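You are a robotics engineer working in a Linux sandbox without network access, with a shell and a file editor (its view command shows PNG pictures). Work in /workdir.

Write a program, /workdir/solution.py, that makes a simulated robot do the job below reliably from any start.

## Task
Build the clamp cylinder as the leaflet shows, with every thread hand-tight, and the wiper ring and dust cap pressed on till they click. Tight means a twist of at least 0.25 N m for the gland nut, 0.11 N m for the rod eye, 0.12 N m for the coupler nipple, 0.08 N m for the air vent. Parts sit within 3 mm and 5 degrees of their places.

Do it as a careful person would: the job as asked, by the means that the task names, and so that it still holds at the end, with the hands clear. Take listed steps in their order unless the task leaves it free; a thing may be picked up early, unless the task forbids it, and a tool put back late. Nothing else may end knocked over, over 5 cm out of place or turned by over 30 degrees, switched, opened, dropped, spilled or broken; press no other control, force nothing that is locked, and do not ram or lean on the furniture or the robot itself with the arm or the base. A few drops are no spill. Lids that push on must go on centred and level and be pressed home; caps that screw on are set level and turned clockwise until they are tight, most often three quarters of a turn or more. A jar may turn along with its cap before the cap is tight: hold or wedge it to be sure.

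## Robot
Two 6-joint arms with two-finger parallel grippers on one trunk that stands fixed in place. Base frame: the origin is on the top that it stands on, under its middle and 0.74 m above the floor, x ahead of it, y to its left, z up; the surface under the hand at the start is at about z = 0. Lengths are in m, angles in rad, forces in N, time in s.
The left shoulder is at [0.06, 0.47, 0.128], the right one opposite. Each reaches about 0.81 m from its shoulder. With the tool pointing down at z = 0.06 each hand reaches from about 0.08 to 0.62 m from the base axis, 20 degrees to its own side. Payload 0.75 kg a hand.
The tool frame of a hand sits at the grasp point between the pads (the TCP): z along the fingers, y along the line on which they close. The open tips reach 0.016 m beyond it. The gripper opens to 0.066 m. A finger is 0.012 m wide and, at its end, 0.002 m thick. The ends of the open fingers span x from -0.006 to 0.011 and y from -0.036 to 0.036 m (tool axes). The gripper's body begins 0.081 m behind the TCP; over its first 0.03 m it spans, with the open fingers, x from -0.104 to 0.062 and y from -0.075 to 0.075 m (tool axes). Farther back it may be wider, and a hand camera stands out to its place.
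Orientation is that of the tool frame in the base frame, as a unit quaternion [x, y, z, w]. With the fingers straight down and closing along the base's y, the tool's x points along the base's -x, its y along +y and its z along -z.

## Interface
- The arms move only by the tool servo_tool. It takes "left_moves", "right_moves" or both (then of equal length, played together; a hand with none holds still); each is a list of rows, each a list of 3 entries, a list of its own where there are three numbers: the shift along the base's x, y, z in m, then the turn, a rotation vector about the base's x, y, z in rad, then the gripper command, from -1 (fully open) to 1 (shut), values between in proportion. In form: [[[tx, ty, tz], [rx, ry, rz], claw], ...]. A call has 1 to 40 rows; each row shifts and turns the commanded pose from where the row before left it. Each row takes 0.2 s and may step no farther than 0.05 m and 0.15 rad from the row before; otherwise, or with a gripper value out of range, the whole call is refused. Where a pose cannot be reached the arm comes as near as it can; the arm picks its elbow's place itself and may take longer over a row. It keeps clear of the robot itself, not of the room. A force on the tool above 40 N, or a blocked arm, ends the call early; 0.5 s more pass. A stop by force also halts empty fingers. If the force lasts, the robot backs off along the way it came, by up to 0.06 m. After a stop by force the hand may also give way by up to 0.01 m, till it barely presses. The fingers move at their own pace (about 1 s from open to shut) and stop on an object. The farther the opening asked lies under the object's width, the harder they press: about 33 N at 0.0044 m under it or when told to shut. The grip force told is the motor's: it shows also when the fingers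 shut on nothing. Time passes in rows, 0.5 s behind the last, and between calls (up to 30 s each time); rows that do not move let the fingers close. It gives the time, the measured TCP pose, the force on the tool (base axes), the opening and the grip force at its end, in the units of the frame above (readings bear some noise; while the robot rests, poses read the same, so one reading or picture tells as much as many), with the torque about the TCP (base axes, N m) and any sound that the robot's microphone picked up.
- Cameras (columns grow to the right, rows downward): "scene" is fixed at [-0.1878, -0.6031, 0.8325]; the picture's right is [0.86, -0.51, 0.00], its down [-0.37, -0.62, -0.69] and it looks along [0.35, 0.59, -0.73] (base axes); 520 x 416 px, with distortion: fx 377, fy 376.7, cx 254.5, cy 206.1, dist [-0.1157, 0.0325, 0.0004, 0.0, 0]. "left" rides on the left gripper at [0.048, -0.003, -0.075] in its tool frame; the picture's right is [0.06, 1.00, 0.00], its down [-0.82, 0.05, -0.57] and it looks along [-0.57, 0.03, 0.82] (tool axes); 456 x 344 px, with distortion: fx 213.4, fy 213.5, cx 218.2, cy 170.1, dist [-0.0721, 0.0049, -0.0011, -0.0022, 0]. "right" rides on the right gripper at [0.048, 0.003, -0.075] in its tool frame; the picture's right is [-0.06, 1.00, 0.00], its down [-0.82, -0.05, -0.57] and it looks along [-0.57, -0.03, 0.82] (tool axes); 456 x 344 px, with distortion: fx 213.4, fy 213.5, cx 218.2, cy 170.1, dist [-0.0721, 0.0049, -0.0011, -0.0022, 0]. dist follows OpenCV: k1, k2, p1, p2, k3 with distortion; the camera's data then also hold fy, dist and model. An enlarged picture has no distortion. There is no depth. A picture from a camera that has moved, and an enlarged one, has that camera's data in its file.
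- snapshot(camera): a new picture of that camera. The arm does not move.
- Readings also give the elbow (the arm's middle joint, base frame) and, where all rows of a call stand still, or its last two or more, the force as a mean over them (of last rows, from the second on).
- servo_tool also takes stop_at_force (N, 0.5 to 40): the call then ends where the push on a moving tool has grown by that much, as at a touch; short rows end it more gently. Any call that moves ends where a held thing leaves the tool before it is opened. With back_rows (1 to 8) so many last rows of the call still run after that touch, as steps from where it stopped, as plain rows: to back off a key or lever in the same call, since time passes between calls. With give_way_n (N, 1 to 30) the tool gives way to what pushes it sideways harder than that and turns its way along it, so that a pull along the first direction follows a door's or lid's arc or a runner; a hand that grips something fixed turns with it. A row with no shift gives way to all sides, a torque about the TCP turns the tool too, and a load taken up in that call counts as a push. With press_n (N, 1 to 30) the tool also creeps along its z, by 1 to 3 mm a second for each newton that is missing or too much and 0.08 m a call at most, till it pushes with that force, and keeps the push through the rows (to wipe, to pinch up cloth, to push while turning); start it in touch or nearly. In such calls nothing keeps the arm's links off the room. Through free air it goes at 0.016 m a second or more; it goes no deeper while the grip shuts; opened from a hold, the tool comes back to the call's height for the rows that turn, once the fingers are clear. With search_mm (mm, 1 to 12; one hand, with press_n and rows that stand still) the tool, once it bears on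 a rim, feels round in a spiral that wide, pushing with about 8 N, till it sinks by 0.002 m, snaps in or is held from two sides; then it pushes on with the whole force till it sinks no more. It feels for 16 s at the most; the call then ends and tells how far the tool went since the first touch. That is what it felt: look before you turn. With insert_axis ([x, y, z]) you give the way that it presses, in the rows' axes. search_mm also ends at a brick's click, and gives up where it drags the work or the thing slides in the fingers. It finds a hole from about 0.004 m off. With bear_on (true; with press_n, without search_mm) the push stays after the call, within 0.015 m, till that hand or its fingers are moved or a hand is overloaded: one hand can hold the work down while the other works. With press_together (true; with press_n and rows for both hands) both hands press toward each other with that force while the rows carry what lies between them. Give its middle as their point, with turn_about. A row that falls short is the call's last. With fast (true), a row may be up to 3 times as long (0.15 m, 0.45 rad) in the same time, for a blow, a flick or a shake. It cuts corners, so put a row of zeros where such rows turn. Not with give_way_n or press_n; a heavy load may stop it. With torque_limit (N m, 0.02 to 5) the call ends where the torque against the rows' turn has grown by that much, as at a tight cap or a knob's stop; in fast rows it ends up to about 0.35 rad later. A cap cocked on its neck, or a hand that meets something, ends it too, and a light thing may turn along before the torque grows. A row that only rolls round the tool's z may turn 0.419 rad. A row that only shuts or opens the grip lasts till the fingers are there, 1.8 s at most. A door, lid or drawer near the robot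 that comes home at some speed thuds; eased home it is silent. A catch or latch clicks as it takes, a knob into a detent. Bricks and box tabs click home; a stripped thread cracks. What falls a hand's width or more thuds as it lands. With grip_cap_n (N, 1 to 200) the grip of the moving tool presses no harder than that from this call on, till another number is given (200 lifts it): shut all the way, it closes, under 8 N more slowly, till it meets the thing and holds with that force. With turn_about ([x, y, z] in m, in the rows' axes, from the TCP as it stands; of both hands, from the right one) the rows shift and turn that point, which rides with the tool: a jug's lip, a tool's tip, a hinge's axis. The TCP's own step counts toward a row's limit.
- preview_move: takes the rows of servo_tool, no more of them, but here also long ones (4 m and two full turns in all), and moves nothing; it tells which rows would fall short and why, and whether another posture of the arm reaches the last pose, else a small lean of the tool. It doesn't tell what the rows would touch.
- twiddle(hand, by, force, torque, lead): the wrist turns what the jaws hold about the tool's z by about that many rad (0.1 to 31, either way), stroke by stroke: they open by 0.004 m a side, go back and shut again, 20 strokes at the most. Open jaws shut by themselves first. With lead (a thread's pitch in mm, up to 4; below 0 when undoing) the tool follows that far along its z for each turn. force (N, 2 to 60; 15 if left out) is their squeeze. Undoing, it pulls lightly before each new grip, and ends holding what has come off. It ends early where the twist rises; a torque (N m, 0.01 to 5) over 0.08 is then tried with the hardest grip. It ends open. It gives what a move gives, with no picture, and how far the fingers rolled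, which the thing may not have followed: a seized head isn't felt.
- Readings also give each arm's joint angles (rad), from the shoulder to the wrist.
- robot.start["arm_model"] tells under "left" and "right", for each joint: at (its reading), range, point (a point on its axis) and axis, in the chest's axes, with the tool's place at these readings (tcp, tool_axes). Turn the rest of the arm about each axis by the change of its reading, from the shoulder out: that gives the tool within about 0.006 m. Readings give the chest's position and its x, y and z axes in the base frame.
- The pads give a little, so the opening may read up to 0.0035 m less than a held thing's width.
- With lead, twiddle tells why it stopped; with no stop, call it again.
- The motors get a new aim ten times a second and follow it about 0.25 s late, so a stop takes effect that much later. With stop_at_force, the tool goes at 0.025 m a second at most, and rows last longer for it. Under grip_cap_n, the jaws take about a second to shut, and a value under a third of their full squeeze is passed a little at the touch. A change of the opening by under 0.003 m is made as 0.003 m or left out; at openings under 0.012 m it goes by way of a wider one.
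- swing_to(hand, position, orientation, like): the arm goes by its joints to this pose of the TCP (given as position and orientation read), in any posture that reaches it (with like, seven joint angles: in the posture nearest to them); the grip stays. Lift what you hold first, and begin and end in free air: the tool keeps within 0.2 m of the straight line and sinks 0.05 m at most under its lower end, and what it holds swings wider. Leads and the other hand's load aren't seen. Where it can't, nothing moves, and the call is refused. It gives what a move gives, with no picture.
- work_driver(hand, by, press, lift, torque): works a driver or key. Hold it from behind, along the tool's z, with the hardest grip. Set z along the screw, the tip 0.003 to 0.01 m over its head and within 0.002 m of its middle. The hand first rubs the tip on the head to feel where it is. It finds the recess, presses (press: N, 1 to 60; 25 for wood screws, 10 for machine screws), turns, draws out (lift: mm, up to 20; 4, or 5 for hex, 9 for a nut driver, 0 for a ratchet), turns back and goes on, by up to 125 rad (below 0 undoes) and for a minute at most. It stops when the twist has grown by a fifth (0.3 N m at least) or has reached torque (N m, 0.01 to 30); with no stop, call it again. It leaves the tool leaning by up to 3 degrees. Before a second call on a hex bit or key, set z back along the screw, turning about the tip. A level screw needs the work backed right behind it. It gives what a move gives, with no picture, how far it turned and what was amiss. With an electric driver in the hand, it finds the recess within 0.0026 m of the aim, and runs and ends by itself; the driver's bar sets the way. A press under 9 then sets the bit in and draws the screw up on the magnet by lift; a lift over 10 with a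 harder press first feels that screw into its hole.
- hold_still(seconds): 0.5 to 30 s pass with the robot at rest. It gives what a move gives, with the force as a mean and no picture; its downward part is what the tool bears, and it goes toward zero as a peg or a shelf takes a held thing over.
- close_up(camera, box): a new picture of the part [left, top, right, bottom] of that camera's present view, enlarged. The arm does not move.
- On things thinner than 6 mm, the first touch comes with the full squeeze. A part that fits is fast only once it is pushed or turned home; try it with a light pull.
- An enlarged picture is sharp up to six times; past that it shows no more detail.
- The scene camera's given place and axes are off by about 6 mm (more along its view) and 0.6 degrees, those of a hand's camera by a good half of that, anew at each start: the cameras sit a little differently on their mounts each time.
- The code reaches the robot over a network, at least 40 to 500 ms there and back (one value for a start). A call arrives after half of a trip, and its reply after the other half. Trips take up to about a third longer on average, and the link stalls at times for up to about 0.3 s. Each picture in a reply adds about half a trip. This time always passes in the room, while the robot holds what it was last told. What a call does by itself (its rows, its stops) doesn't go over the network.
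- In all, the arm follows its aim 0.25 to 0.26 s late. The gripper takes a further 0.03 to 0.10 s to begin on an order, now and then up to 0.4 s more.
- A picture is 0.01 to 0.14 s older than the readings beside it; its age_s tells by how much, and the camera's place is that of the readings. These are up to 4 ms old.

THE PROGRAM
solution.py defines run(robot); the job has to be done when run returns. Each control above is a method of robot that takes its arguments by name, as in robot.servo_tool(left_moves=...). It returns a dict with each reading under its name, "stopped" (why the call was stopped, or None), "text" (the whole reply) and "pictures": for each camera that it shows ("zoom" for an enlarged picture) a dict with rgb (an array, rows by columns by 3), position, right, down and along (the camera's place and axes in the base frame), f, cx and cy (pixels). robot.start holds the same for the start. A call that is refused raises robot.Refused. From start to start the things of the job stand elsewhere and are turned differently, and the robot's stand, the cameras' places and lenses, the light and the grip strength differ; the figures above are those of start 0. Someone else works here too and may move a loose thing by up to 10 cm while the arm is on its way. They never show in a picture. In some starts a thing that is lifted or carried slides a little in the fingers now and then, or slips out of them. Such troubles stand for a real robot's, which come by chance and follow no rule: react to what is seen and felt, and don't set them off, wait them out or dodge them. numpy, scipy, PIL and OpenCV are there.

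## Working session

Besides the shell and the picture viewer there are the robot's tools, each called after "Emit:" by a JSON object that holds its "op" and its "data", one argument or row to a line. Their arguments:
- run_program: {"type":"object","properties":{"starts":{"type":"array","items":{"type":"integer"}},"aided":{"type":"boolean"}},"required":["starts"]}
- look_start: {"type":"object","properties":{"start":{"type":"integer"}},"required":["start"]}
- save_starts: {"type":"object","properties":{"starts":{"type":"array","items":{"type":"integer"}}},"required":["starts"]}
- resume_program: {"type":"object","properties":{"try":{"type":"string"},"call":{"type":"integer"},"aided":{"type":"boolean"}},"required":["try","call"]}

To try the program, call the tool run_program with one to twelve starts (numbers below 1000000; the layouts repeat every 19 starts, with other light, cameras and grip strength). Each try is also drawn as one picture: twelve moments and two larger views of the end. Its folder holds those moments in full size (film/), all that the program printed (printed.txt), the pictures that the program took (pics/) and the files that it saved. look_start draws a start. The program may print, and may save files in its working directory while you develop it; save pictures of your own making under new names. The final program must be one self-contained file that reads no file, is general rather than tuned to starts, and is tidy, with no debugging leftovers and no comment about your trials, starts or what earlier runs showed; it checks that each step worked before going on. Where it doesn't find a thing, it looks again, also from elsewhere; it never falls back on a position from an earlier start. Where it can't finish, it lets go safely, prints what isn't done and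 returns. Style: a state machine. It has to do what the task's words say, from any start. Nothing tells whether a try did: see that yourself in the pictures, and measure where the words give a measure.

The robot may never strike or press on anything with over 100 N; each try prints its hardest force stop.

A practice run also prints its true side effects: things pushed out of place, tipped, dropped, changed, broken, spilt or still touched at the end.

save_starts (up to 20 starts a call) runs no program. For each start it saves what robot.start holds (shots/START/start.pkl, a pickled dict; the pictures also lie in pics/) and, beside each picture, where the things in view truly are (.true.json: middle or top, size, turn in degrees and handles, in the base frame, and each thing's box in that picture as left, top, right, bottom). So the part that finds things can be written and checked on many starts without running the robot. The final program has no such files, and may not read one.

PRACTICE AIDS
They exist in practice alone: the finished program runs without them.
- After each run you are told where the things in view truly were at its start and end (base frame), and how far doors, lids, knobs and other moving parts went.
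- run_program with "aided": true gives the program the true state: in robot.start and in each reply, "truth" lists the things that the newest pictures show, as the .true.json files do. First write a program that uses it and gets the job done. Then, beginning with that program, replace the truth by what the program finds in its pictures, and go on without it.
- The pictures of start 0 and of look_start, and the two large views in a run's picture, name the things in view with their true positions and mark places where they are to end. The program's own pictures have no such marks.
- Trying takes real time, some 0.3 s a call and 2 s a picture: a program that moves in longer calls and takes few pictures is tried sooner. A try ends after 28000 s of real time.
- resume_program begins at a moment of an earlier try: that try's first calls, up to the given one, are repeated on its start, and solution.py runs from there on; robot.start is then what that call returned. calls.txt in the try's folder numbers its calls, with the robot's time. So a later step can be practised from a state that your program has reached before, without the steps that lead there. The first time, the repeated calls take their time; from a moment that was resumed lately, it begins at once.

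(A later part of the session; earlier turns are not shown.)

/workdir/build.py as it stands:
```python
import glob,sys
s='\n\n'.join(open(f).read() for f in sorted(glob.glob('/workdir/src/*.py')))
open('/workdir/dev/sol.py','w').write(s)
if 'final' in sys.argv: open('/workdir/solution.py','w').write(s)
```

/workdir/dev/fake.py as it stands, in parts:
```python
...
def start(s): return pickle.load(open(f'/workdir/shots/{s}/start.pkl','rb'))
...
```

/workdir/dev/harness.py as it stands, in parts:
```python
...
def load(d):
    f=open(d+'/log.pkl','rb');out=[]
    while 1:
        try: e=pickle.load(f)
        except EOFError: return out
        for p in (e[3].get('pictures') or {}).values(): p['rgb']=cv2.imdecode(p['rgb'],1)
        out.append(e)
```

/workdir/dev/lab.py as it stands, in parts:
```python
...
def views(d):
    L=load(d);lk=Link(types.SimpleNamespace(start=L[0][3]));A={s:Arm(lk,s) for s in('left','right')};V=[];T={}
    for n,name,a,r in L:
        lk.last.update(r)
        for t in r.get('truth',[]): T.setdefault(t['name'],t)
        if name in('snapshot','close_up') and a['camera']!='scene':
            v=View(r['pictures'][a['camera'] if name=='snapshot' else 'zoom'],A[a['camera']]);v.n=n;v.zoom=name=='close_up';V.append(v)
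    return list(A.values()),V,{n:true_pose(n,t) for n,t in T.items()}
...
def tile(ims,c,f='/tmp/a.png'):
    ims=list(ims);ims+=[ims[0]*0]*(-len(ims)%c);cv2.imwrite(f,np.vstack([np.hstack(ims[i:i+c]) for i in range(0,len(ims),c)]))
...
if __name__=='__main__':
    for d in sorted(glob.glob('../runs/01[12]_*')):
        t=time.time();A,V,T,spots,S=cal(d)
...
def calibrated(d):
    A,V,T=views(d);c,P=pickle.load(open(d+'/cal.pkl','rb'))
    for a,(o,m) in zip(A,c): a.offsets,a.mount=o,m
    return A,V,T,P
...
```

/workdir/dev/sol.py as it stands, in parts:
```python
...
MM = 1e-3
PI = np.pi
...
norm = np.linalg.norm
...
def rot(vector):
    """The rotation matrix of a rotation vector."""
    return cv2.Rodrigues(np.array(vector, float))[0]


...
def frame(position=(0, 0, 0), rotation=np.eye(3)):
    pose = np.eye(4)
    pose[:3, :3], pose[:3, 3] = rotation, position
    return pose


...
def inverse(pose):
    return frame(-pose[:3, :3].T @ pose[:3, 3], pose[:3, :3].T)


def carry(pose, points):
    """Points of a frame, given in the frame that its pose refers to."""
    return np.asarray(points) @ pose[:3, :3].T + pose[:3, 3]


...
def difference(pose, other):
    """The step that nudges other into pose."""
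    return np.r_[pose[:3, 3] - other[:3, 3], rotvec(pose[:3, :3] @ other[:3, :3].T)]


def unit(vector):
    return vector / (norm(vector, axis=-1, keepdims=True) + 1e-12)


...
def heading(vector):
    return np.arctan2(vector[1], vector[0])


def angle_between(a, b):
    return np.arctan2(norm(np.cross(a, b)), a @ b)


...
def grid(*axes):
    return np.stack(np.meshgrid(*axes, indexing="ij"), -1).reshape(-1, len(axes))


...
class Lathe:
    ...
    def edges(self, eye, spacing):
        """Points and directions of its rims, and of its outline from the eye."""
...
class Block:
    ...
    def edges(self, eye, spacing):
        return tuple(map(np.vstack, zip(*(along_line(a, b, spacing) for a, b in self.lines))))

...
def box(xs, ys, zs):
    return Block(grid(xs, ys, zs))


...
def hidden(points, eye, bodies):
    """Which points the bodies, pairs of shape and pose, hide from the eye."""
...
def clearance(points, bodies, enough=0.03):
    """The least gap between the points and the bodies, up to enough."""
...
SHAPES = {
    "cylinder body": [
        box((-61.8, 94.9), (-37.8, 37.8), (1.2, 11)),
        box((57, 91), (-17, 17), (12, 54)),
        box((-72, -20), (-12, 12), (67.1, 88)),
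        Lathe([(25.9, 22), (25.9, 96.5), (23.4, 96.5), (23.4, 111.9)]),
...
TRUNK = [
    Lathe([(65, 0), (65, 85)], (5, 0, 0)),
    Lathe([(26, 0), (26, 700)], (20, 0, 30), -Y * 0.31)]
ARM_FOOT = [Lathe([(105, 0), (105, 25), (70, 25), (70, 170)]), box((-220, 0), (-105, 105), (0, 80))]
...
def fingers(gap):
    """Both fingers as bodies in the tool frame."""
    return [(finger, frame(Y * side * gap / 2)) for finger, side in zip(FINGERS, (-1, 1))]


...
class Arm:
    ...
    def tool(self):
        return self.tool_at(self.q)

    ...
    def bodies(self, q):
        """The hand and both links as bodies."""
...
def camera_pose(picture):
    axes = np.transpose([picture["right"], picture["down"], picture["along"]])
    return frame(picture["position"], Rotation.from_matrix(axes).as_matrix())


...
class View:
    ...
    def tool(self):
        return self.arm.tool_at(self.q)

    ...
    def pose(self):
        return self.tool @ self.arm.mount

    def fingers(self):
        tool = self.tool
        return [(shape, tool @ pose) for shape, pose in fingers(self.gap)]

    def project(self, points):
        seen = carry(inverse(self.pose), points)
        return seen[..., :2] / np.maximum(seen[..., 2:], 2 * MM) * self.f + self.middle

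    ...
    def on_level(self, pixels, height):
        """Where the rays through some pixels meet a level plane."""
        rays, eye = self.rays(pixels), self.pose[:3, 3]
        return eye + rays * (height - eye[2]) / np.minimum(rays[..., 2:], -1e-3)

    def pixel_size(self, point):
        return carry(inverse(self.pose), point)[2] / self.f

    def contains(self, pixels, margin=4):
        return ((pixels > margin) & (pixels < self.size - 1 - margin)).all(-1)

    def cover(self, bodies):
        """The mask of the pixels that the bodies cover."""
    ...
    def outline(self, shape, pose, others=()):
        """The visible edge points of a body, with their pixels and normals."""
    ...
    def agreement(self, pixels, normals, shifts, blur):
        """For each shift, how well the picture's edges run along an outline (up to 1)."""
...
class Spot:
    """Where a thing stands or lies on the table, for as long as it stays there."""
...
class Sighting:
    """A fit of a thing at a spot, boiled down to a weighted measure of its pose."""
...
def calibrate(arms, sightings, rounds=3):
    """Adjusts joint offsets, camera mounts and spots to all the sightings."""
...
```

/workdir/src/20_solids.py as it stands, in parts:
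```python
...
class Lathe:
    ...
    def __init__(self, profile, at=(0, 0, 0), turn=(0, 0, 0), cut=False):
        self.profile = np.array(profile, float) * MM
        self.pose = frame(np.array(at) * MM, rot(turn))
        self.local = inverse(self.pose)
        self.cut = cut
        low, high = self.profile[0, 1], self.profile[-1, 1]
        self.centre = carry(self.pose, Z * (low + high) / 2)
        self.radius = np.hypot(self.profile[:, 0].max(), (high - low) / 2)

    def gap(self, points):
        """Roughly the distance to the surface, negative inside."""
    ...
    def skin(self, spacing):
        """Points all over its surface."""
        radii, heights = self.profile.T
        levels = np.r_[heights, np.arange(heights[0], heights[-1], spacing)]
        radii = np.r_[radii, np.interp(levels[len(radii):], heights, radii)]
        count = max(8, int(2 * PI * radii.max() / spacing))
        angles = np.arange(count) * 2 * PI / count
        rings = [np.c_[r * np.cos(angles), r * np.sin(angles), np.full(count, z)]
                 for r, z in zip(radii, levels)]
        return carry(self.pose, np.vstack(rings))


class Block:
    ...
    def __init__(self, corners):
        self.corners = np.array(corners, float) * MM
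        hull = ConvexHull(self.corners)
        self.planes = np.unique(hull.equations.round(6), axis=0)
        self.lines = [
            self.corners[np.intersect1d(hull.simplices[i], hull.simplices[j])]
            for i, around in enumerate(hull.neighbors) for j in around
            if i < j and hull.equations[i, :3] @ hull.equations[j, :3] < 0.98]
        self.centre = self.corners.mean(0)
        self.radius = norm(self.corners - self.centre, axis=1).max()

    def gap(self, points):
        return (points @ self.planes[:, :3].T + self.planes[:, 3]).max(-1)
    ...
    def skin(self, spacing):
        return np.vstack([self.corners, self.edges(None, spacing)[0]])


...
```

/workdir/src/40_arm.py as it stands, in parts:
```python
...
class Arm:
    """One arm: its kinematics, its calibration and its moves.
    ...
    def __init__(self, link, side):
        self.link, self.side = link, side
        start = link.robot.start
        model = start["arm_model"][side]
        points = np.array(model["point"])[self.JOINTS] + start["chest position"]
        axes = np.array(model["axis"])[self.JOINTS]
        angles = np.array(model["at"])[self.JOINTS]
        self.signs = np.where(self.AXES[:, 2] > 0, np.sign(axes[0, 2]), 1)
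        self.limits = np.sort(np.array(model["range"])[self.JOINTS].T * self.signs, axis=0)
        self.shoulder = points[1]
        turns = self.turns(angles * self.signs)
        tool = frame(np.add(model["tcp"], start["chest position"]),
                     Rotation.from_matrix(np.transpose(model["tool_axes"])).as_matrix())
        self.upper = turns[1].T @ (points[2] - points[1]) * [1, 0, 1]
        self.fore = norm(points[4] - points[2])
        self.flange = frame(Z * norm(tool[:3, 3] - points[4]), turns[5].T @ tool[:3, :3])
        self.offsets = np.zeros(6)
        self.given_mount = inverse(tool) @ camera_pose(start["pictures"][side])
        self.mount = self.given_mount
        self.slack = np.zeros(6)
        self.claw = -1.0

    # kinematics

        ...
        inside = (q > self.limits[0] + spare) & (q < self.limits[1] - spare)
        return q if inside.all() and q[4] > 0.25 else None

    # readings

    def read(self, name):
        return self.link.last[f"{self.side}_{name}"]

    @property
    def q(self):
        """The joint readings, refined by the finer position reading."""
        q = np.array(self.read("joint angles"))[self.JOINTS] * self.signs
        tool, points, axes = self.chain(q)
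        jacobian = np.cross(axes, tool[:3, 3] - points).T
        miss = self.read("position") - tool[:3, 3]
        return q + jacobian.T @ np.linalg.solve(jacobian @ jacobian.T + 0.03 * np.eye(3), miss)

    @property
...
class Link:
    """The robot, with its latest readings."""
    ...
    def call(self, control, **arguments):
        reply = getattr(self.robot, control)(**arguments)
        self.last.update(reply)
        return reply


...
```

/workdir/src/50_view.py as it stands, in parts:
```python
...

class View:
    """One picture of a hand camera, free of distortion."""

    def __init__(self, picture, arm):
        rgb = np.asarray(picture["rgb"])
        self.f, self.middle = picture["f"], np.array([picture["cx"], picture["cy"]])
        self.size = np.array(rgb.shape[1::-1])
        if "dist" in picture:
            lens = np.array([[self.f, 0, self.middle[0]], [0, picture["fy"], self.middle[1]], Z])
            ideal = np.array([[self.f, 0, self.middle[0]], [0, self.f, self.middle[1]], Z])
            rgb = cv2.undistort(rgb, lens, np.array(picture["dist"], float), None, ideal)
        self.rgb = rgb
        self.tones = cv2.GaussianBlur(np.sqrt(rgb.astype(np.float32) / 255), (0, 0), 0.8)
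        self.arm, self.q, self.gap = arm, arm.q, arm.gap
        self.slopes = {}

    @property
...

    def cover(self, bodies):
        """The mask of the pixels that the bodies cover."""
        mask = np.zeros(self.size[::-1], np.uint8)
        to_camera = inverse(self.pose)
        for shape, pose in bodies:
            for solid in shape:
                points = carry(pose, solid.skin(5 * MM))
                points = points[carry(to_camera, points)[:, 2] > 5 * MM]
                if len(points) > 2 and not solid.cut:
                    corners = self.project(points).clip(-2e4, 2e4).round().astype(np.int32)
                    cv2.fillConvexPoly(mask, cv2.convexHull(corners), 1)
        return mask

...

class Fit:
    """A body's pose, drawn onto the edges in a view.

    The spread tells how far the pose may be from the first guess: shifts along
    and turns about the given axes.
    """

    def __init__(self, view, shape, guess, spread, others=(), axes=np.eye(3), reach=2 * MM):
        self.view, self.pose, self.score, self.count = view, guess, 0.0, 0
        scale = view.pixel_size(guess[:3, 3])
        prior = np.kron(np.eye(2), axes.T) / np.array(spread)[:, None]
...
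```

View /tmp/a.png

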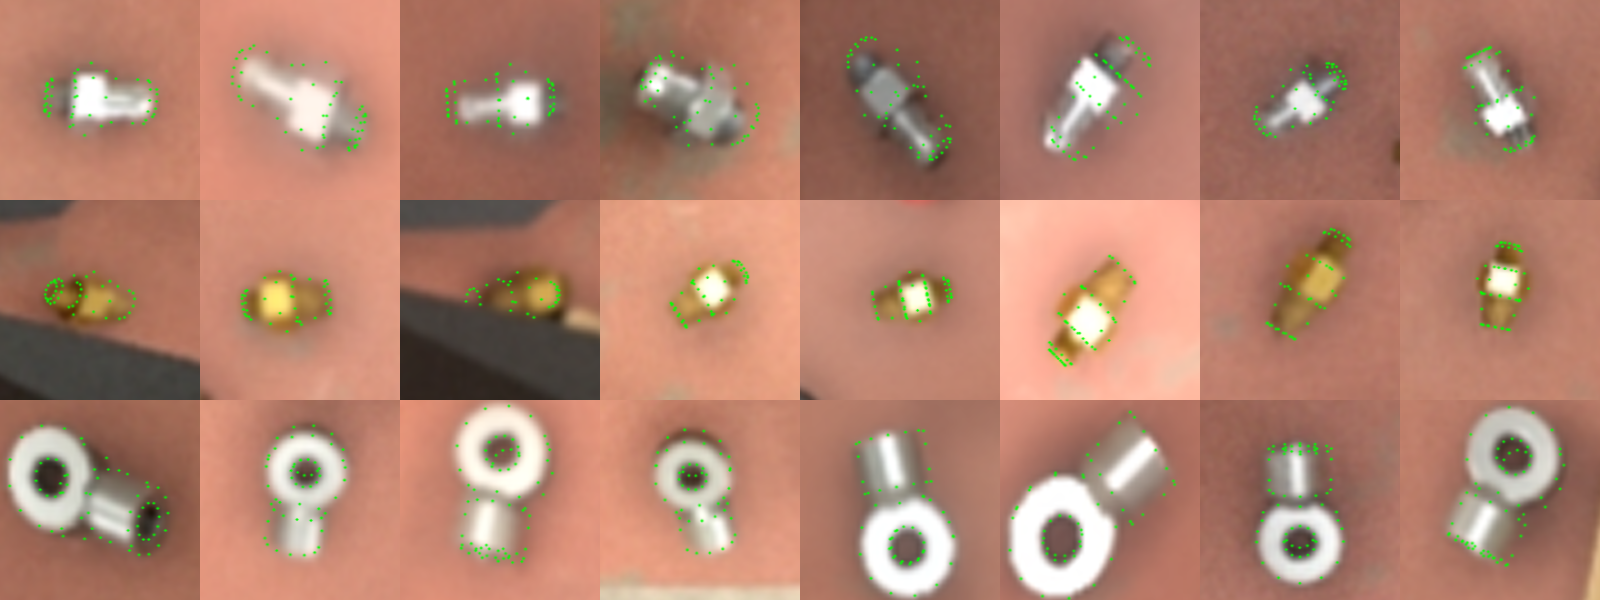

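```bash
cd /workdir/dev && cat > t3.py <<'EOF'
from lab import *
import collections
D=collections.defaultdict(list)
def table_colour(rgb):
    p=rgb.reshape(-1,3)[::7].astype(float)+4;l=np.log(p);a=l[:,0]-l[:,1];b=l[:,2]-l[:,1]
    m=(a>.25)&(a<.8)&(b>-.45)&(b<.15)&(p[:,0]>70);return np.median(p[m],0)
for di,d in enumerate(sorted(glob.glob('../runs/01[12]_*'))):
    A,V,T,P=calibrated(d);tc=[]
    for v in V:
        t=table_colour(v.rgb);tc.append(t);F=np.log(v.rgb+4.)-np.log(t);fm=cv2.dilate(v.cover(v.fingers()),np.ones((9,9),np.uint8));eye=v.pose[:3,3]
        B={n:(SHAPES[n],P[n]) for n in P};allm=v.cover(list(B.values())+[(TRUNK,np.eye(4))]+[(ARM_FOOT,frame(a.shoulder*[1,1,0])) for a in A]+v.arm.bodies(v.q)[3:])
        for n in P:
            if unit(eye-P[n][:3,3])[2]<.65 or not v.contains(v.project(P[n][:3,3]),10): continue
            m=v.cover([B[n]]);m=m&(1-fm)
            if n!='leaflet': m&=1-v.cover([b for k,b in B.items() if k!=n]+[(TRUNK,np.eye(4))])
            y,x=np.nonzero(m)
            if len(x)<20: continue
            if n!='leaflet':
                m[y,x]=hidden(v.on_level(np.c_[x,y],0.),eye,[B[n]])
            y,x=np.nonzero(cv2.erode(m,np.ones((2,2),np.uint8)))
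            if len(x): i=np.random.randint(len(x),size=60);D[n].append(F[y[i],x[i]])
        y,x=np.nonzero((fm==0)&(cv2.dilate(allm,np.ones((9,9),np.uint8))==0));g=v.on_level(np.c_[x,y],0.);i=np.flatnonzero((g[:,0]>-.04)&(g[:,0]<.45)&(abs(g[:,1])<.42));i=np.random.choice(i,400);D['table'].append(F[y[i],x[i]])
    print(d,np.median(tc[:9],0),np.median(tc[9:],0))
ims=[]
for n,L in D.items():
    F=np.vstack(L);a=F[:,0]-F[:,1];b=F[:,2]-F[:,1];l=F.mean(1)
    print(f'{n:15s}',len(L),*[np.percentile(u,[10,50,90]).round(2) for u in (a,b,l)])
    im=np.zeros((300,300,3),np.uint8)+40;cv2.line(im,(150,0),(150,300),(90,)*3);cv2.line(im,(0,150),(300,150),(90,)*3)
    for i in np.random.permutation(len(F))[:6000]:
        cv2.circle(im,(int(150+a[i]*100),int(150-b[i]*100)),0,tuple(np.clip(np.exp(F[i])*[185,115,95],0,255)[::-1].tolist()),-1)
    cv2.putText(im,n,(4,14),0,.5,(255,255,255));ims.append(im)
tile(ims,5);pickle.dump(dict(D),open('/tmp/col.pkl','wb'))
EOF
python3 t3.py
```

```text
../runs/011_start0 [160. 103.  83.] [179. 117.  94.]
../runs/012_start1 [182. 115.  93.] [208. 140. 118.]
../runs/012_start11 [192. 129. 111.] [186. 119.  98.]
../runs/012_start12 [149.  94.  75.] [220. 148. 120.]
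../runs/012_start13 [153. 101.  85.] [196. 135. 114.]
../runs/012_start17 [165. 108.  94.] [217. 144. 123.]
../runs/012_start5 [171. 112.  97.] [174. 114.  98.]
../runs/012_start8 [158. 104.  88.] [182. 121. 101.]
cylinder body   92 [-0.41 -0.38 -0.3 ] [-0.03  0.05  0.13] [-0.15  0.31  0.58]
piston rod      75 [-0.41 -0.29 -0.09] [0.03 0.12 0.19] [-0.31 -0.01  0.44]
stop tube       73 [-0.4  -0.35 -0.23] [-0.    0.09  0.14] [-0.09  0.36  0.61]
return spring   59 [-0.98 -0.81 -0.49] [-0.4  -0.28 -0.18] [-0.96 -0.52 -0.16]
guide bush      53 [-0.26 -0.04  0.15] [-0.76 -0.52 -0.26] [-0.9  -0.19  0.42]
wiper ring      64 [-0.38 -0.3  -0.13] [0.05 0.12 0.15] [-0.9  -0.48 -0.29]
leaflet         64 [-0.43 -0.4  -0.34] [0.02 0.12 0.17] [0.07 0.62 0.79]
table           144 [-0.05 -0.    0.04] [-0.02  0.    0.03] [-0.12  0.05  0.17]
rod seal        71 [-0.75 -0.62 -0.42] [0.51 0.63 0.73] [-0.3   0.04  0.21]
gland nut       84 [-0.44 -0.4  -0.07] [0.05 0.18 0.2 ] [-0.78 -0.03  0.44]
rod eye         60 [-0.42 -0.37 -0.19] [0.04 0.12 0.16] [-0.36  0.26  0.58]
fitting holder  59 [-0.23 -0.2  -0.09] [-0.2  -0.15 -0.11] [-0.66  0.04  0.24]
coupler nipple  76 [-0.4  -0.32 -0.11] [0.05 0.12 0.17] [-0.19  0.15  0.52]
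air vent        56 [-0.28 -0.12 -0.02] [-0.61 -0.4  -0.19] [-0.61 -0.19  0.25]
dust cap        55 [0.31 0.63 1.02] [-0.18  0.04  0.12] [-1.01 -0.25  0.05]
```

View /tmp/a.png

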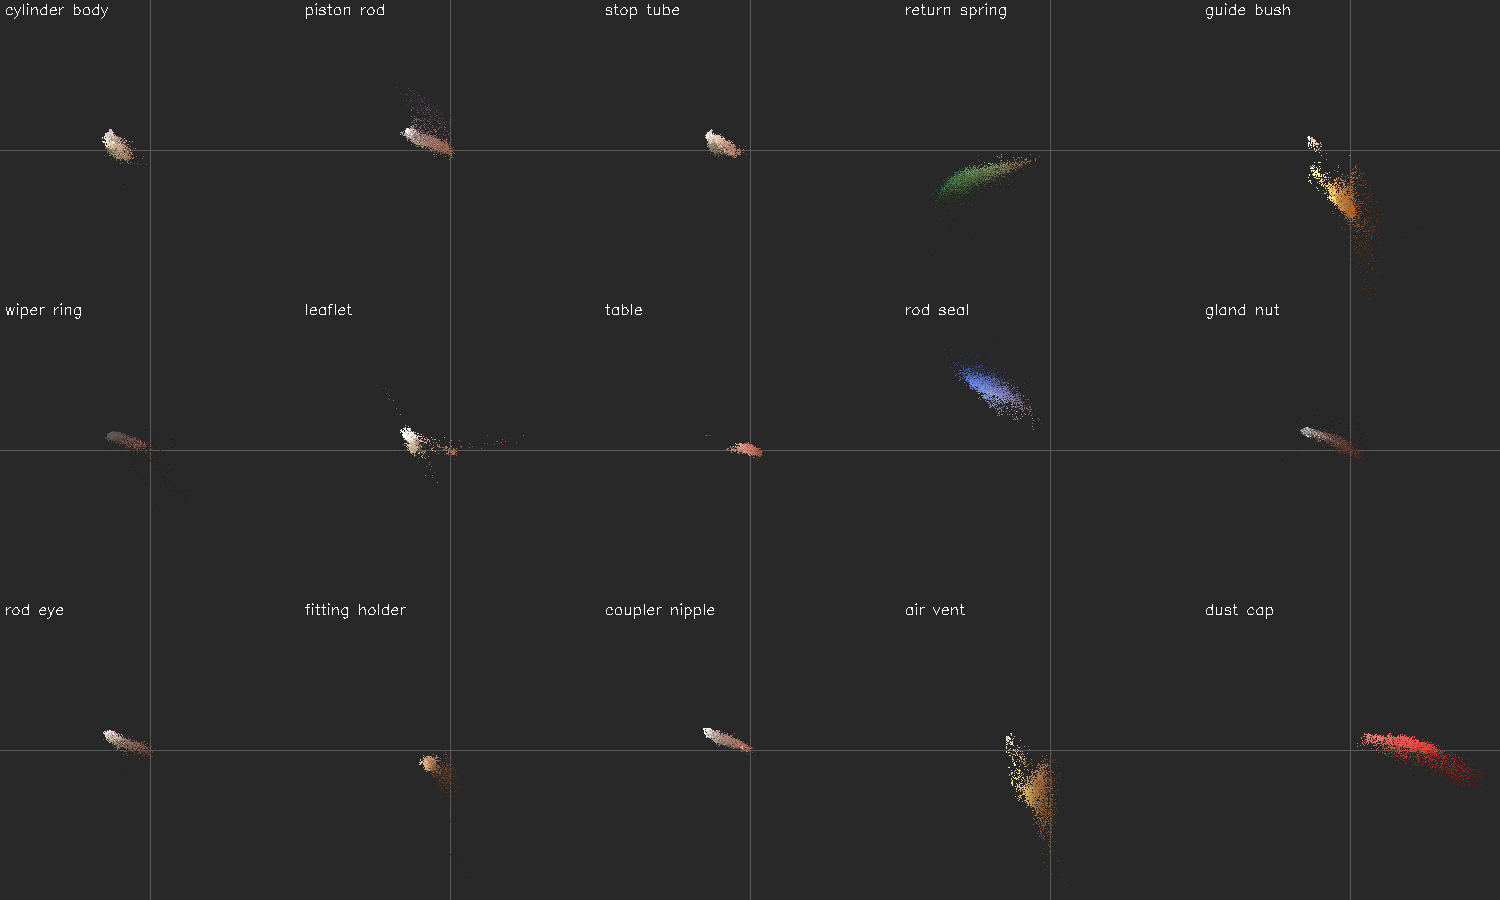

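```bash
cd /workdir && python3 - <<'EOF'
p='src/20_solids.py';s=open(p).read()
s=s.replace("""        self.radius = np.hypot(self.profile[:, 0].max(), (high - low) / 2)
""","""        self.radius = np.hypot(self.profile[:, 0].max(), (high - low) / 2)
        self.points = self.skin(4 * MM)
""")
s=s.replace("""        self.radius = norm(self.corners - self.centre, axis=1).max()
""","""        self.radius = norm(self.corners - self.centre, axis=1).max()
        self.points = self.skin(4 * MM)
""")
s=s.replace("""        levels = np.r_[heights, np.arange(heights[0], heights[-1], spacing)]
        radii = np.r_[radii, np.interp(levels[len(radii):], heights, radii)]
        count = max(8, int(2 * PI * radii.max() / spacing))
""","""        levels = np.r_[heights, np.arange(heights[0], heights[-1], 2 * spacing)[1:]]
        radii = np.r_[radii, np.interp(levels[len(radii):], heights, radii)]
        count = 4 * int(np.clip(PI * radii.max() / spacing / 2, 3, 6))
""")
open(p,'w').write(s)
p='src/50_view.py';s=open(p).read()
s=s.replace("carry(pose, solid.skin(5 * MM))","carry(pose, solid.points)")
s=s.replace('''class View:
    """One picture''','''# Colours as log(red / green) and log(blue / green), less those of the table.
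TINTS = {"grey": (-0.38, 0.11), "green": (-0.7, -0.25), "blue": (-0.55, 0.6), "red": (0.5, 0.03),
         "brass": (-0.1, -0.42), "wood": (-0.19, -0.16)}


class View:
    """One picture''')
s=s.replace('''        self.slopes = {}
''','''        self.slopes, self.tints = {}, {}
        logs = np.log(cv2.GaussianBlur(rgb.astype(np.float32), (0, 0), 0.8) + 4)
        colour = logs[..., ::2] - logs[..., 1:2]
        reddish = (abs(colour - [0.5, -0.17]) < 0.24).all(-1) & (rgb[..., 0] > 70)
        if "dist" in picture and reddish.mean() > 0.08:
            arm.table_colour = np.median(colour[reddish], axis=0)
        self.colour = (colour - arm.table_colour).astype(np.float32)
''')
s=s.replace('''    def cover(self, bodies):''','''    def tint(self, name):
        """How strongly each pixel shows a tint, from 0 to 1."""
        if name not in self.tints:
            if name == "table":
                strength = np.clip(2 - norm(self.colour, axis=-1) / 0.1, 0, 1)
            else:
                pure = np.array(TINTS[name])
                along = self.colour @ pure / (pure @ pure)
                aside = abs(self.colour @ [-pure[1], pure[0]]) / (pure @ pure)
                strength = np.clip((along - 0.3) / 0.45, 0, 1) \\
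                    * np.clip((0.65 - aside / np.maximum(along, 0.3)) / 0.25, 0, 1)
            self.tints[name] = strength.astype(np.float32)
        return self.tints[name]

    def cover(self, bodies):''')
s=s.replace('''

class Fit:''','''
    def filling(self, tint, body, others, shifts):
        """For each shift, how well a tint fills a body's silhouette and ends there (up to 1)."""
        inside, blocked = self.cover([body]), self.cover([*self.fingers(), *others])
        width = max(2.5, 0.14 * np.sqrt(inside.sum()))
        around = cv2.distanceTransform(1 - inside, cv2.DIST_L2, 3)
        means = []
        for mask in (inside > 0, (around > 1) & (around < 1 + width)):
            pixels = np.argwhere(mask & (blocked == 0))[:, ::-1]
            if len(pixels) < 10:
                return np.zeros(len(shifts))
            pixels = pixels[np.linspace(0, len(pixels) - 1, 199).astype(int)]
            probes = (shifts[:, None] + pixels).astype(np.float32)
            means.append(cv2.remap(self.tint(tint), probes, None, cv2.INTER_NEAREST).mean(1))
        return means[0] - means[1]


class Fit:''')
open(p,'w').write(s)
p='src/40_arm.py';s=open(p).read()
s=s.replace("        self.claw = -1.0\n","        self.claw = -1.0\n        self.table_colour = np.array([0.43, -0.18])\n")
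open(p,'w').write(s)
EOF
python3 build.py; cd dev; cat > t4.py <<'EOF'
from lab import *
ims=[]
COL={'grey':(255,255,255),'green':(0,255,0),'blue':(255,0,0),'red':(0,0,255),'brass':(0,160,255),'wood':(0,255,255),'table':(60,40,40)}
for d,i in (('011_start0',2),('011_start0',13),('012_start12',11),('012_start13',3),('012_start8',16),('012_start5',11)):
    A,V,T,P=calibrated('../runs/'+d);v=V[i]
    ims+=[v.rgb[:,:,::-1],np.clip(sum(v.tint(k)[...,None]*np.array(c) for k,c in COL.items()),0,255).astype(np.uint8)]
tile(ims,4)
EOF
python3 t4.py
```

```text
(no output)
```

View /tmp/a.png

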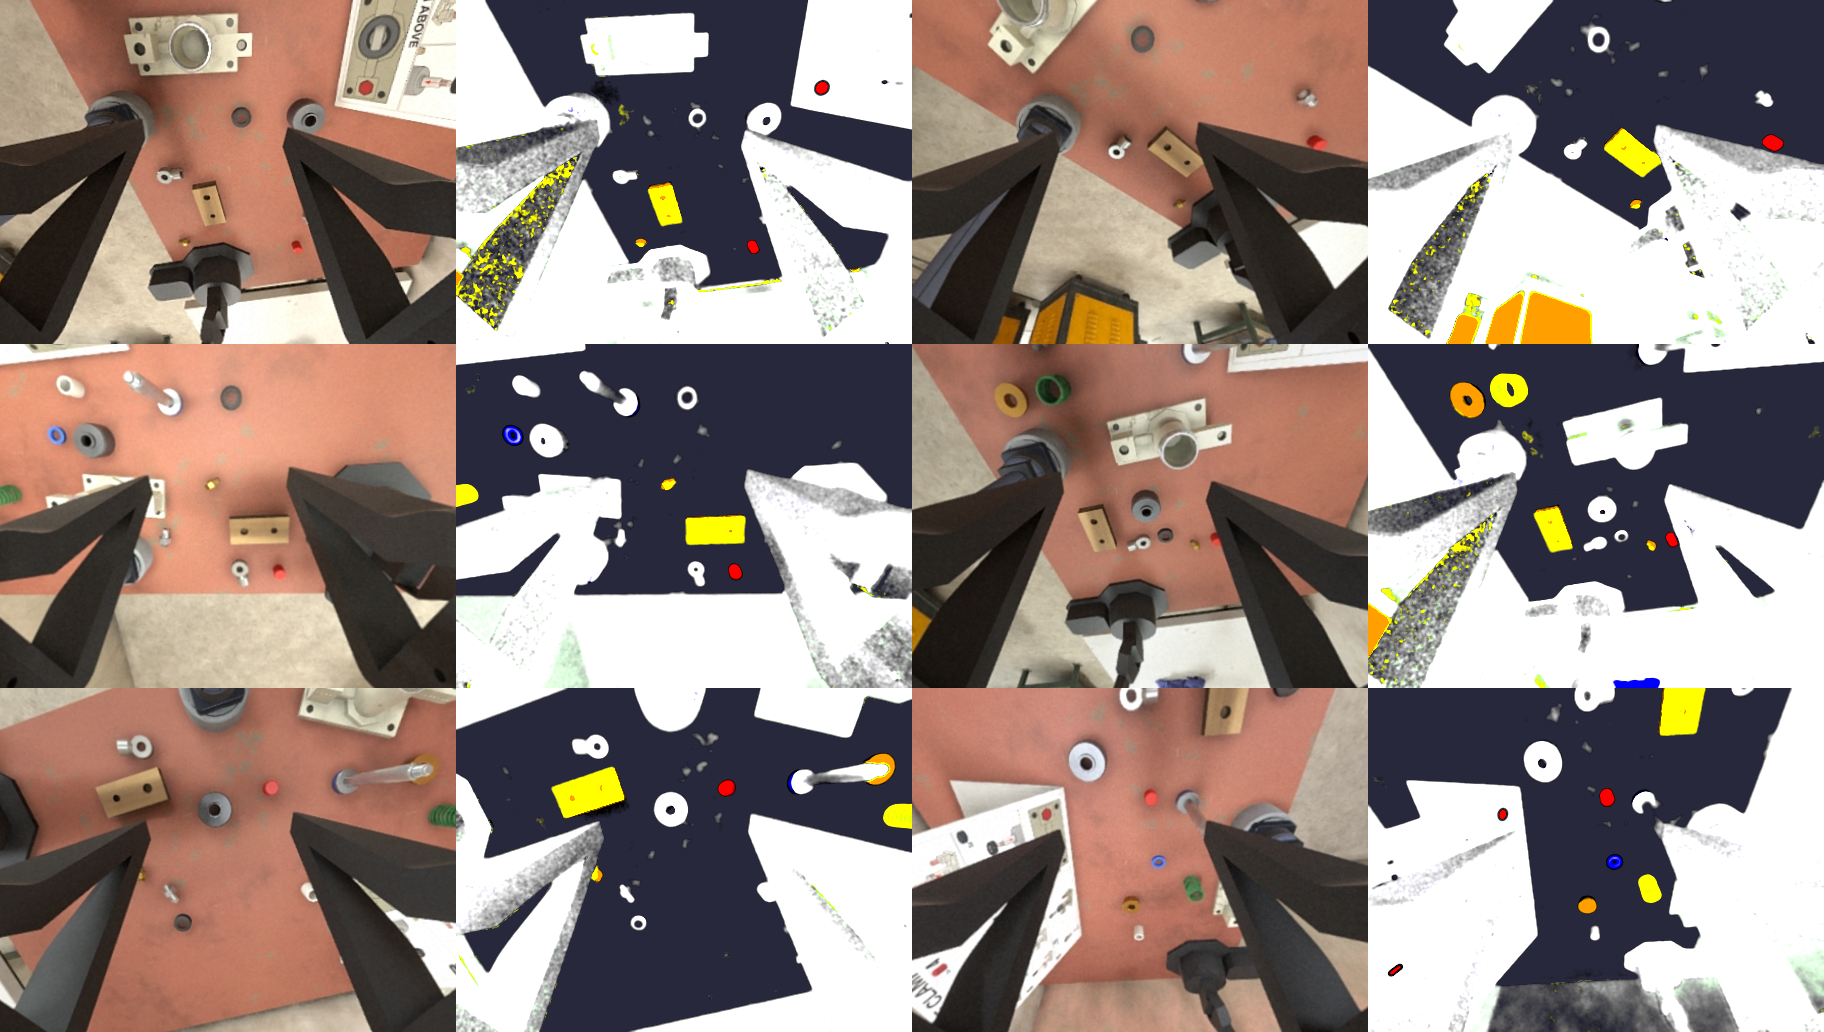

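```bash
cd /workdir && cat > src/60_things.py <<'EOF'
# ---------------------------------------------------------------- things and their recognition

UPRIGHT = 0


class Thing:
    """A thing of the job.  It is at a spot, on a parent (thing or arm), or lost."""

    def __init__(self, name, tint, tilts=(UPRIGHT,), turned=True):
        self.name, self.tint, self.shape = name, tint, SHAPES[name]
        self.points = skin(self.shape, 4 * MM)
        low, high = self.points.min(0), self.points.max(0)
        self.centre, self.size = (low + high) / 2, high - low
        self.tilts, self.turned = np.radians(tilts), turned
        self.spot = self.parent = self.local = None
        self.last_seen = None

    def __str__(self):
        return self.name

    @property
    def pose(self):
        if self.parent is not None:
            return None if self.parent.pose is None else self.parent.pose @ self.local
        return self.spot.pose if self.spot else None

    @property
    def middle(self):
        return carry(self.pose, self.centre)

    @property
    def body(self):
        return self.shape, self.pose

    def put_at(self, pose):
        self.spot, self.parent = Spot(pose), None

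    def put_on(self, parent, local):
        self.spot, self.parent, self.local = None, parent, local

    def lose(self):
        self.last_seen = self.middle
        self.spot = self.parent = None

    def resting(self, middle, yaw, tilt):
        """Its pose on the table with its middle over a point."""
        rotation = rot(Z * yaw) @ rot(X * tilt)
        position = middle - rotation @ self.centre
        position[2] = -(self.points @ rotation[2]).min() if tilt else 0
        return frame(position, rotation)

    def ways_to_rest(self, middle, tilts):
        for tilt in tilts:
            alike = self.turned and abs(np.sin(tilt)) < 0.1
            for yaw in [0] if alike else np.arange(20) * PI / 10:
                yield self.resting(middle, yaw, tilt)

    def levelled(self, pose):
        """The resting pose nearest to a measured one."""
        tilt = self.tilts[np.argmin(abs(self.tilts - angle_between(pose[:3, 2], Z)))]
        yaw = heading(pose[:3, 2]) + PI / 2 if abs(np.sin(tilt)) > 0.1 else heading(pose[:3, 0])
        return self.resting(carry(pose, self.centre), yaw, tilt)


def square(half, steps):
    return grid(*[np.linspace(-half, half, 2 * steps + 1)] * 2)


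def match(view, thing, guesses, reach, spread, others):
    """The best fit of a thing near any of the guesses, which may be reach pixels off.

    Its quality runs up to 1 and joins the evidence of colour and edges.
    """
    def slide(pose, half, steps, edges):
        shifts = square(half, steps)
        merit = view.filling(thing.tint, (thing.shape, pose), others, shifts)
        if edges:
            _, pixels, normals = view.outline(thing.shape, pose, others)
            if len(pixels):
                merit = merit + view.agreement(pixels, normals, shifts, round(half / steps))
        middle = carry(pose, thing.centre)
        moved = view.on_level(view.project(middle) + shifts[merit.argmax()], middle[2])
        return merit.max(), frame(moved - middle) @ pose

    found = sorted((slide(pose, reach, 8, False) for pose in guesses), key=lambda f: -f[0])
    best = None
    for merit, pose in found[:4]:
        if merit < max(0.15, found[0][0] - 0.2):
            break
        scale = view.pixel_size(carry(pose, thing.centre))
        pose = slide(pose, max(reach / 5, 3 * MM / scale), 6, True)[1]
        fit = Fit(view, thing.shape, pose, spread, others, reach=max(2 * MM, thing.size.max() / 25))
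        filling = view.filling(thing.tint, (thing.shape, fit.pose), others, np.zeros((1, 2)))[0]
        fit.quality = np.sqrt(max(filling, 0) * max(fit.score, 0))
        if best is None or fit.quality > best.quality:
            best = fit
    return best


def blobs(mask):
    """The pixels of each patch of a mask, the largest first."""
    count, labels = cv2.connectedComponents(mask.astype(np.uint8))
    sizes = np.bincount(labels.ravel())
    return [np.argwhere(labels == i)[:, ::-1]
            for i in sorted(range(1, count), key=lambda i: -sizes[i]) if sizes[i] > 20]


def grown(mask, pixels):
    return cv2.dilate(mask.astype(np.uint8), np.ones((2 * pixels + 1,) * 2, np.uint8)) > 0
EOF
cat > src/65_world.py <<'EOF'
# ---------------------------------------------------------------- the table and all on it

class Trouble(Exception):
    """A step did not work; the state machine decides what follows."""


class World:
    """Knows where things are, looks for them, and moves the arms among them."""

    def __init__(self, robot):
        self.link = Link(robot)
        self.arms = [Arm(self.link, side) for side in ("left", "right")]
        self.things = {thing.name: thing for thing in (
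            Thing("cylinder body", "grey", turned=False),
            Thing("fitting holder", "wood", turned=False),
            Thing("air vent", "brass", (90, 0, 180), False),
            Thing("coupler nipple", "grey", (90, 0, 180), False),
            Thing("rod eye", "grey", (97, 0), False),
            Thing("dust cap", "red", (0, 180, 90)),
            Thing("piston rod", "grey", (0, 95)),
            Thing("stop tube", "grey", (0, 90)),
            Thing("return spring", "green", (0, 90)),
            Thing("guide bush", "brass", (0, 180, 77)),
            Thing("rod seal", "blue", (0, 90)),
            Thing("gland nut", "grey", (0, 180, 90)),
            Thing("wiper ring", "grey", (0, 180, 90)))}
        self.fixed = [(TRUNK, np.eye(4))] + [
            (ARM_FOOT, frame(arm.shoulder * [1, 1, 0])) for arm in self.arms]
        self.leaflet = None
        self.sightings = []

    def bodies(self, without=()):
        """All that is known to stand about, the arms and what they hold left out."""
        found = self.fixed + ([] if self.leaflet is None else [(SHAPES["leaflet"], self.leaflet)])
        return found + [thing.body for thing in self.things.values() if thing.pose is not None
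                        and thing not in without and thing.parent not in self.arms]

    def near(self, view, thing, place):
        """The bodies that may hide a thing at some place from a view."""
        eye, found = view.pose[:3, 3], []
        sight = np.linspace(place, eye, 15)
        for body in self.bodies([thing]):
            if clearance(sight, [body], 1.0) < thing.size.max() / 2 + 15 * MM:
                found.append(body)
        return found

    def lost(self):
        return [thing for thing in self.things.values() if thing.spot is thing.parent is None]

    # looking

    def snapshot(self, arm):
        return View(self.link.call("snapshot", camera=arm.side)["pictures"][arm.side], arm)

    def close_up(self, arm, points, margin):
        """An enlarged view of some points and a margin around them."""
        lens = self.link.robot.start["pictures"][arm.side]
        seen = carry(inverse(arm.tool @ arm.mount), points)
        slopes = seen[:, :2] / np.maximum(seen[:, 2:], 0.02)
        slopes = slopes * (1 + lens["dist"][0] * np.minimum((slopes ** 2).sum(1, keepdims=True), 2))
        pixels = slopes * lens["f"] + [lens["cx"], lens["cy"]]
        size = np.array(np.shape(lens["rgb"])[1::-1])
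        span = np.ptp(pixels, axis=0) + 2 * margin * lens["f"] / max(seen[:, 2].mean(), 0.02)
        half = size / 2 * np.clip((span / size).max(), 1 / 6, 0.95)
        middle = np.clip((pixels.min(0) + pixels.max(0)) / 2, half, size - half)
        corners = [int(round(value)) for value in np.r_[middle - half, middle + half]]
        return View(self.link.call("close_up", camera=arm.side, box=corners)["pictures"]["zoom"], arm)

    def spread(self, arm):
        """How far a resting thing may seem to be from level and from the table."""
        count = len({tuple(s.q) for s in self.sightings if s.arm is arm})
        height, tilt = (1 * MM, 0.01) if count > 4 else (8 * MM, 0.05)
        return [5 * MM, 5 * MM, height, tilt, tilt, 0.15]

    def note(self, thing, fit):
        """Takes in a fit of a thing on the table."""
        pose = thing.levelled(fit.pose)
        doubt = 4 * MM + 5 * self.spread(fit.view.arm)[2]
        if thing.spot is None or norm(pose[:3, 3] - thing.pose[:3, 3]) > doubt \
                or norm(difference(pose, thing.pose)[3:]) > 0.3:
            thing.put_at(pose)
        if fit.score > 0.3:
            self.sightings.append(Sighting(fit, thing.spot))

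    def inspect(self, arm):
        """Takes a picture, follows the known things in it and looks for the lost ones."""
        view = self.snapshot(arm)
        table = cv2.morphologyEx((view.tint("table") > 0.7).astype(np.uint8), cv2.MORPH_OPEN,
                                 np.ones((7, 7), np.uint8))
        if not table.any():
            return view
        todo = cv2.fillConvexPoly(0 * table, cv2.convexHull(cv2.findNonZero(table)), 1) > 0
        held = [thing.body for thing in self.things.values() if thing.parent is arm]
        robot = view.fingers() + held + self.fixed + arm.bodies(view.q)[3:]
        todo &= ~grown(view.cover(robot), 5)
        noted = []
        for tint in TINTS:
            queue = blobs(todo & (view.tint(tint) > 0.5))
            while queue:
                pixels = queue.pop(0)
                mask = np.zeros_like(todo)
                mask[pixels[:, 1], pixels[:, 0]] = True
                if table[grown(mask, 7) & ~grown(mask, 3)].mean() < 0.3 \
                        or np.percentile(view.tint(tint)[mask], 80) < 0.9:
                    continue
                thing, fit = self.identify(view, tint, pixels, noted)
                if thing:
                    noted.append(thing)
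                    self.note(thing, fit)
                    todo &= ~grown(view.cover([(thing.shape, fit.pose)]), 2)
                    queue += blobs(mask & todo)
        calibrate(self.arms, self.sightings, 5)
        return view

    def identify(self, view, tint, pixels, noted):
        """Which thing a patch of some tint shows, and its fit."""
        centre, reach = pixels.mean(0), np.ptp(pixels, axis=0).max() / 3 + 3
        spread, likely = self.spread(view.arm), []
        place = view.on_level(centre, 0.02)
        if unit(view.pose[:3, 3] - place)[2] < 0.6:
            return None, None
        for thing in self.things.values():
            if thing.tint == tint and thing not in noted and thing.parent is None:
                pose = thing.resting(view.on_level(centre, thing.centre[2]), 0, thing.tilts[0])
                if 0.3 < len(pixels) / max(view.cover([(thing.shape, pose)]).sum(), 1) < 3:
                    likely.append(thing)
        for thing in likely:
            if thing.spot:
                shift = view.on_level(centre, thing.middle[2]) - thing.middle
                if norm(shift) < 5 * spread[2] + thing.size.max() / 2:
                    fit = match(view, thing, [frame(shift) @ thing.pose], reach, spread,
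                                self.near(view, thing, thing.middle))
                    if fit and fit.quality > 0.4:
                        return thing, fit
        if all(thing.spot for thing in likely):
            return None, None
        close = self.close_up(view.arm, view.on_level(pixels, 0.02), 15 * MM)
        best = None, None
        for thing in likely:
            tilts = thing.tilts[:1] if thing.last_seen is None else thing.tilts
            guesses = []
            for pose in thing.ways_to_rest(place, tilts):
                middle = carry(pose, thing.centre)
                guesses.append(frame(view.on_level(centre, middle[2]) - middle) @ pose)
            fit = match(close, thing, guesses, reach * close.f / view.f, spread,
                        self.near(close, thing, place))
            if fit and fit.quality > (best[1].quality if best[1] else 0.5):
                best = thing, fit
        return best

    def locate_leaflet(self, views):
        """Finds the leaflet as the patch of its size where no view shows the table."""
        xs, ys = np.arange(-0.1, 0.9, 4 * MM), np.arange(-0.75, 0.75, 4 * MM)
        cells = grid(xs, ys, [0.0])
        bare, shown = np.zeros(len(cells)), np.zeros(len(cells), bool)
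        for view in views:
            pixels = view.project(cells)
            inside = view.contains(pixels) & (unit(view.pose[:3, 3] - cells)[:, 2] > 0.4)
            u, v = pixels[inside].round().astype(int).T
            bare[inside] += view.tint("table")[v, u] > 0.7
            shown[inside] |= ~grown(view.cover(view.fingers()), 5)[v, u]
        bare = np.minimum(bare / 2, 1).reshape(len(xs), -1).astype(np.float32)
        offsets, best = square(0.26, 65), (-np.inf, None)
        for yaw in np.radians(np.arange(-130, -49, 2)):
            x, y = (offsets @ rot(Z * yaw)[:2, :2]).T
            foot = (abs(x) < 0.21) & (abs(y) < 0.096)
            rim = (abs(x) < 0.24) & (abs(y + 0.05) < 0.076) & ~foot
            kernel = (rim / rim.sum() - 4 * foot / foot.sum()).reshape(131, 131)
            merit = cv2.filter2D(bare, -1, kernel.astype(np.float32), borderType=cv2.BORDER_CONSTANT)
            if merit.max() > best[0]:
                best = merit.max(), frame(cells[merit.argmax()], rot(Z * yaw))
        self.leaflet = best[1]
        return best[0]
EOF
sed -i 's/^    def gap(self):\n        return self.read/XX/' src/40_arm.py
python3 - <<'EOF'
p='/workdir/src/40_arm.py';s=open(p).read()
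s=s.replace('''    @property
    def gap(self):''','''    pose = tool

    @property
    def gap(self):''')
open(p,'w').write(s)
EOF
python3 build.py; cd dev; cat > replay.py <<'EOF'
"""offline: run inspect on logged wide pictures; zooms faked by upsampling"""
from lab import *
class Rep:
    def __init__(s,L): s.start=L[0][3]
    def snapshot(s,camera): return s.cur
    def close_up(s,camera,box):
        p=s.cur['pictures'][camera];v=View(p,s.w.arms[camera=='right']);k=456/(box[2]-box[0]);s.nz+=1
        M=np.array([[k,0,-k*box[0]],[0,k,-k*box[1]]],float)
        return dict(s.cur,pictures={'zoom':dict(rgb=cv2.warpAffine(v.rgb,M,(456,344),flags=cv2.INTER_CUBIC),f=v.f*k,cx=(v.middle[0]-box[0])*k,cy=(v.middle[1]-box[1])*k)})
for d in sorted(glob.glob('../runs/01[12]_*'))[:int(sys.argv[1])]:
    L=load(d);r=Rep(L);w=r.w=World(r);r.nz=0;V=[];t=time.time()
    for n,name,a,e in L:
        if name=='snapshot': r.cur=e;V.append(w.inspect(w.arms[a['camera']=='right']))
    m=w.locate_leaflet(V);T=views(d)[2]
    print(d,r.nz,len(w.sightings),round(time.time()-t),'leaflet',round(m,2),(difference(w.leaflet,T['leaflet'])[[0,1,5]]*1e3).round())
    print('  ',' '.join(f"{n.split()[-1][:4]}{'-' if t.pose is None else np.round((t.middle-carry(T[n],t.centre))[:2]*1e3)}" for n,t in w.things.items()))
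EOF
python3 replay.py 8
```

```text
../runs/011_start0 95 17 57 leaflet 0.21 [-225. -711. -471.]
   body[ 126. -258.] hold[546. 512.] vent[549. 601.] nipp- eye[502. 392.] cap- rod[   5. -428.] tube[ 190. -235.] spri- bush[313.  35.] seal[413. 249.] nut- ring-
../runs/012_start1 122 14 61 leaflet 0.21 [-179.  431.  611.]
   body- hold[481. 133.] vent- nipp- eye[480.  78.] cap[318. -22.] rod[ 114. -457.] tube[  95. -148.] spri- bush- seal[ 194. -548.] nut- ring[438.  64.]
../runs/012_start11 107 16 63 leaflet 0.2 [-229.  142.  559.]
   body[ 332. -207.] hold[ 369. -360.] vent- nipp- eye[-117. -238.] cap- rod[  19. -457.] tube[ 671. -459.] spri[ 264. -376.] bush[ 527. -341.] seal[457. 131.] nut[320.  14.] ring[179. -99.]
../runs/012_start12 131 16 87 leaflet 0.21 [-269. -721. -593.]
   body- hold[446. 279.] vent- nipp- eye- cap[657. 372.] rod[ 49. 509.] tube[ 53. -80.] spri- bush- seal[ 109. -254.] nut- ring[192. 180.]
../runs/012_start13 89 16 57 leaflet 0.21 [-190. -882. -489.]
   body[122. 247.] hold[575. 305.] vent- nipp- eye[420. 226.] cap[235. 137.] rod- tube[ 143. -587.] spri- bush[218. 236.] seal[  60. -117.] nut- ring[264.  27.]
../runs/012_start17 124 15 81 leaflet 0.22 [337. 506. 332.]
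   body- hold[409. 214.] vent- nipp- eye- cap[327. 337.] rod- tube[  18. -289.] spri- bush[ 349. -337.] seal[ 155. -220.] nut- ring[134. 253.]
../runs/012_start5 125 20 75 leaflet 0.21 [-267. -795. -471.]
   body- hold[167.   7.] vent- nipp- eye[243.  13.] cap[ 68. -35.] rod- tube[  75. -559.] spri[ 118. -470.] bush- seal[198.  34.] nut[125.  46.] ring[330.  39.]
../runs/012_start8 111 16 76 leaflet 0.2 [-175. -452. -471.]
   body[ 262. -542.] hold[439. 613.] vent- nipp[  39. -488.] eye[ 321. -271.] cap[232. 325.] rod- tube[ 10. 423.] spri[ 112. -185.] bush[246. 143.] seal[ 33. 293.] nut[245. 522.] ring[ 326. -376.]
```

```bash
cd /workdir/dev && python3 - <<'EOF'
from lab import *
L=load('../runs/011_start0')
print([k for k in L[6][3]],L[6][1]);print(L[6][3]['text'][:300]);print(L[5][3]['text'])
lk=Link(types.SimpleNamespace(start=L[0][3]));A={s:Arm(lk,s) for s in('left','right')}
for n,name,a,r in L:
    lk.last.update(r)
    if name=='snapshot':
        m=A[a['camera']];print((difference(camera_pose(r['pictures'][a['camera']]),m.tool@m.mount)*1e3).round(1))
EOF
```

```text
['stopped', 'text', 'taken', 'truth', 'pictures'] snapshot
taken
time: 12.9
left_position: [0.2052, 0.229, 0.3075]
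left_orientation: [0.0, 0.986, 0.003, -0.169]
left_ft_force: [-1.9, 3.2, -3.5]
left_ft_torque: [-0.04, -0.07, -0.03]
left_finger_gap: 0.066
left_grip_force: 0.1
left_joint angles: [0.853, -0.103, 0.0, 1.461, 0.276, 2.002, 0.941]
left_elbow: [0.079, 0.449, 0.433]
right_position: [0.3105, -0.4709, 0.3127]
right_orientation: [0.001, 1.0, 0.0, 0.003]
right_ft_force: [4.8, -0.4, 4.1]
right_ft_torque: [0.08, 0.06, -0.02]
right_finger_gap: 0.066
right_grip_force: 0.0
right_joint angles: [-0.002, -0.325, 0.0, 1.623, 0.0, 1.84, -0.002]
right_elbow: [0.021, -0.4699, 0.4309]
left joints allow a turn about the tool's z of: [4.014, -2.094]
chest position: [0.0, -0.0, 0.128]
chest axes: [[1.0, 0.0, 0.0], [0.0, 1.0, 0.0], [0.0, 0.0, 1.0]]
[ 0.1  0.3  0.1  0.3  0.  -0.7]
[-0.   0.1 -0.3  0.8  1.6  0.7]
[-0.  -0.2  0.1 -0.1  1.7 -1. ]
[ 0.3 -0.1  0.1  0.8  1.6 -0.9]
[ 0.1 -0.1 -0.4  0.8  0.8  0.5]
[-0.1  0.  -0.1  0.3  1.5  0.4]
[ 0.  -0.3 -0.1  0.2  0.4 -1.3]
[ 0.2 -0.   0.2  0.1  1.4  0.9]
[-0.2 -0.2 -0.1  1.7 -0.  -0.8]
[ 0.3 -0.3 -0.1  1.6 -0.5  0.4]
[ 0.8  0.1  0.2  1.8 -2.   0.9]
[-0.8 -0.1 -0.2  1.7  0.   3.9]
[ 0.4 -0.3  0.1  3.8  0.1  0.8]
[-0.1  0.3  0.2  1.7  1.5  0.4]
[ 0.1 -0.1 -0.1  1.5 -0.2 -0.5]
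[-0.1 -0.4 -0.   1.1 -1.9 -0.8]
[-0.3 -0.8 -0.   0.7 -0.1  0.2]
[-0.4 -0.1 -0.   1.3 -1.1 -1.2]
```

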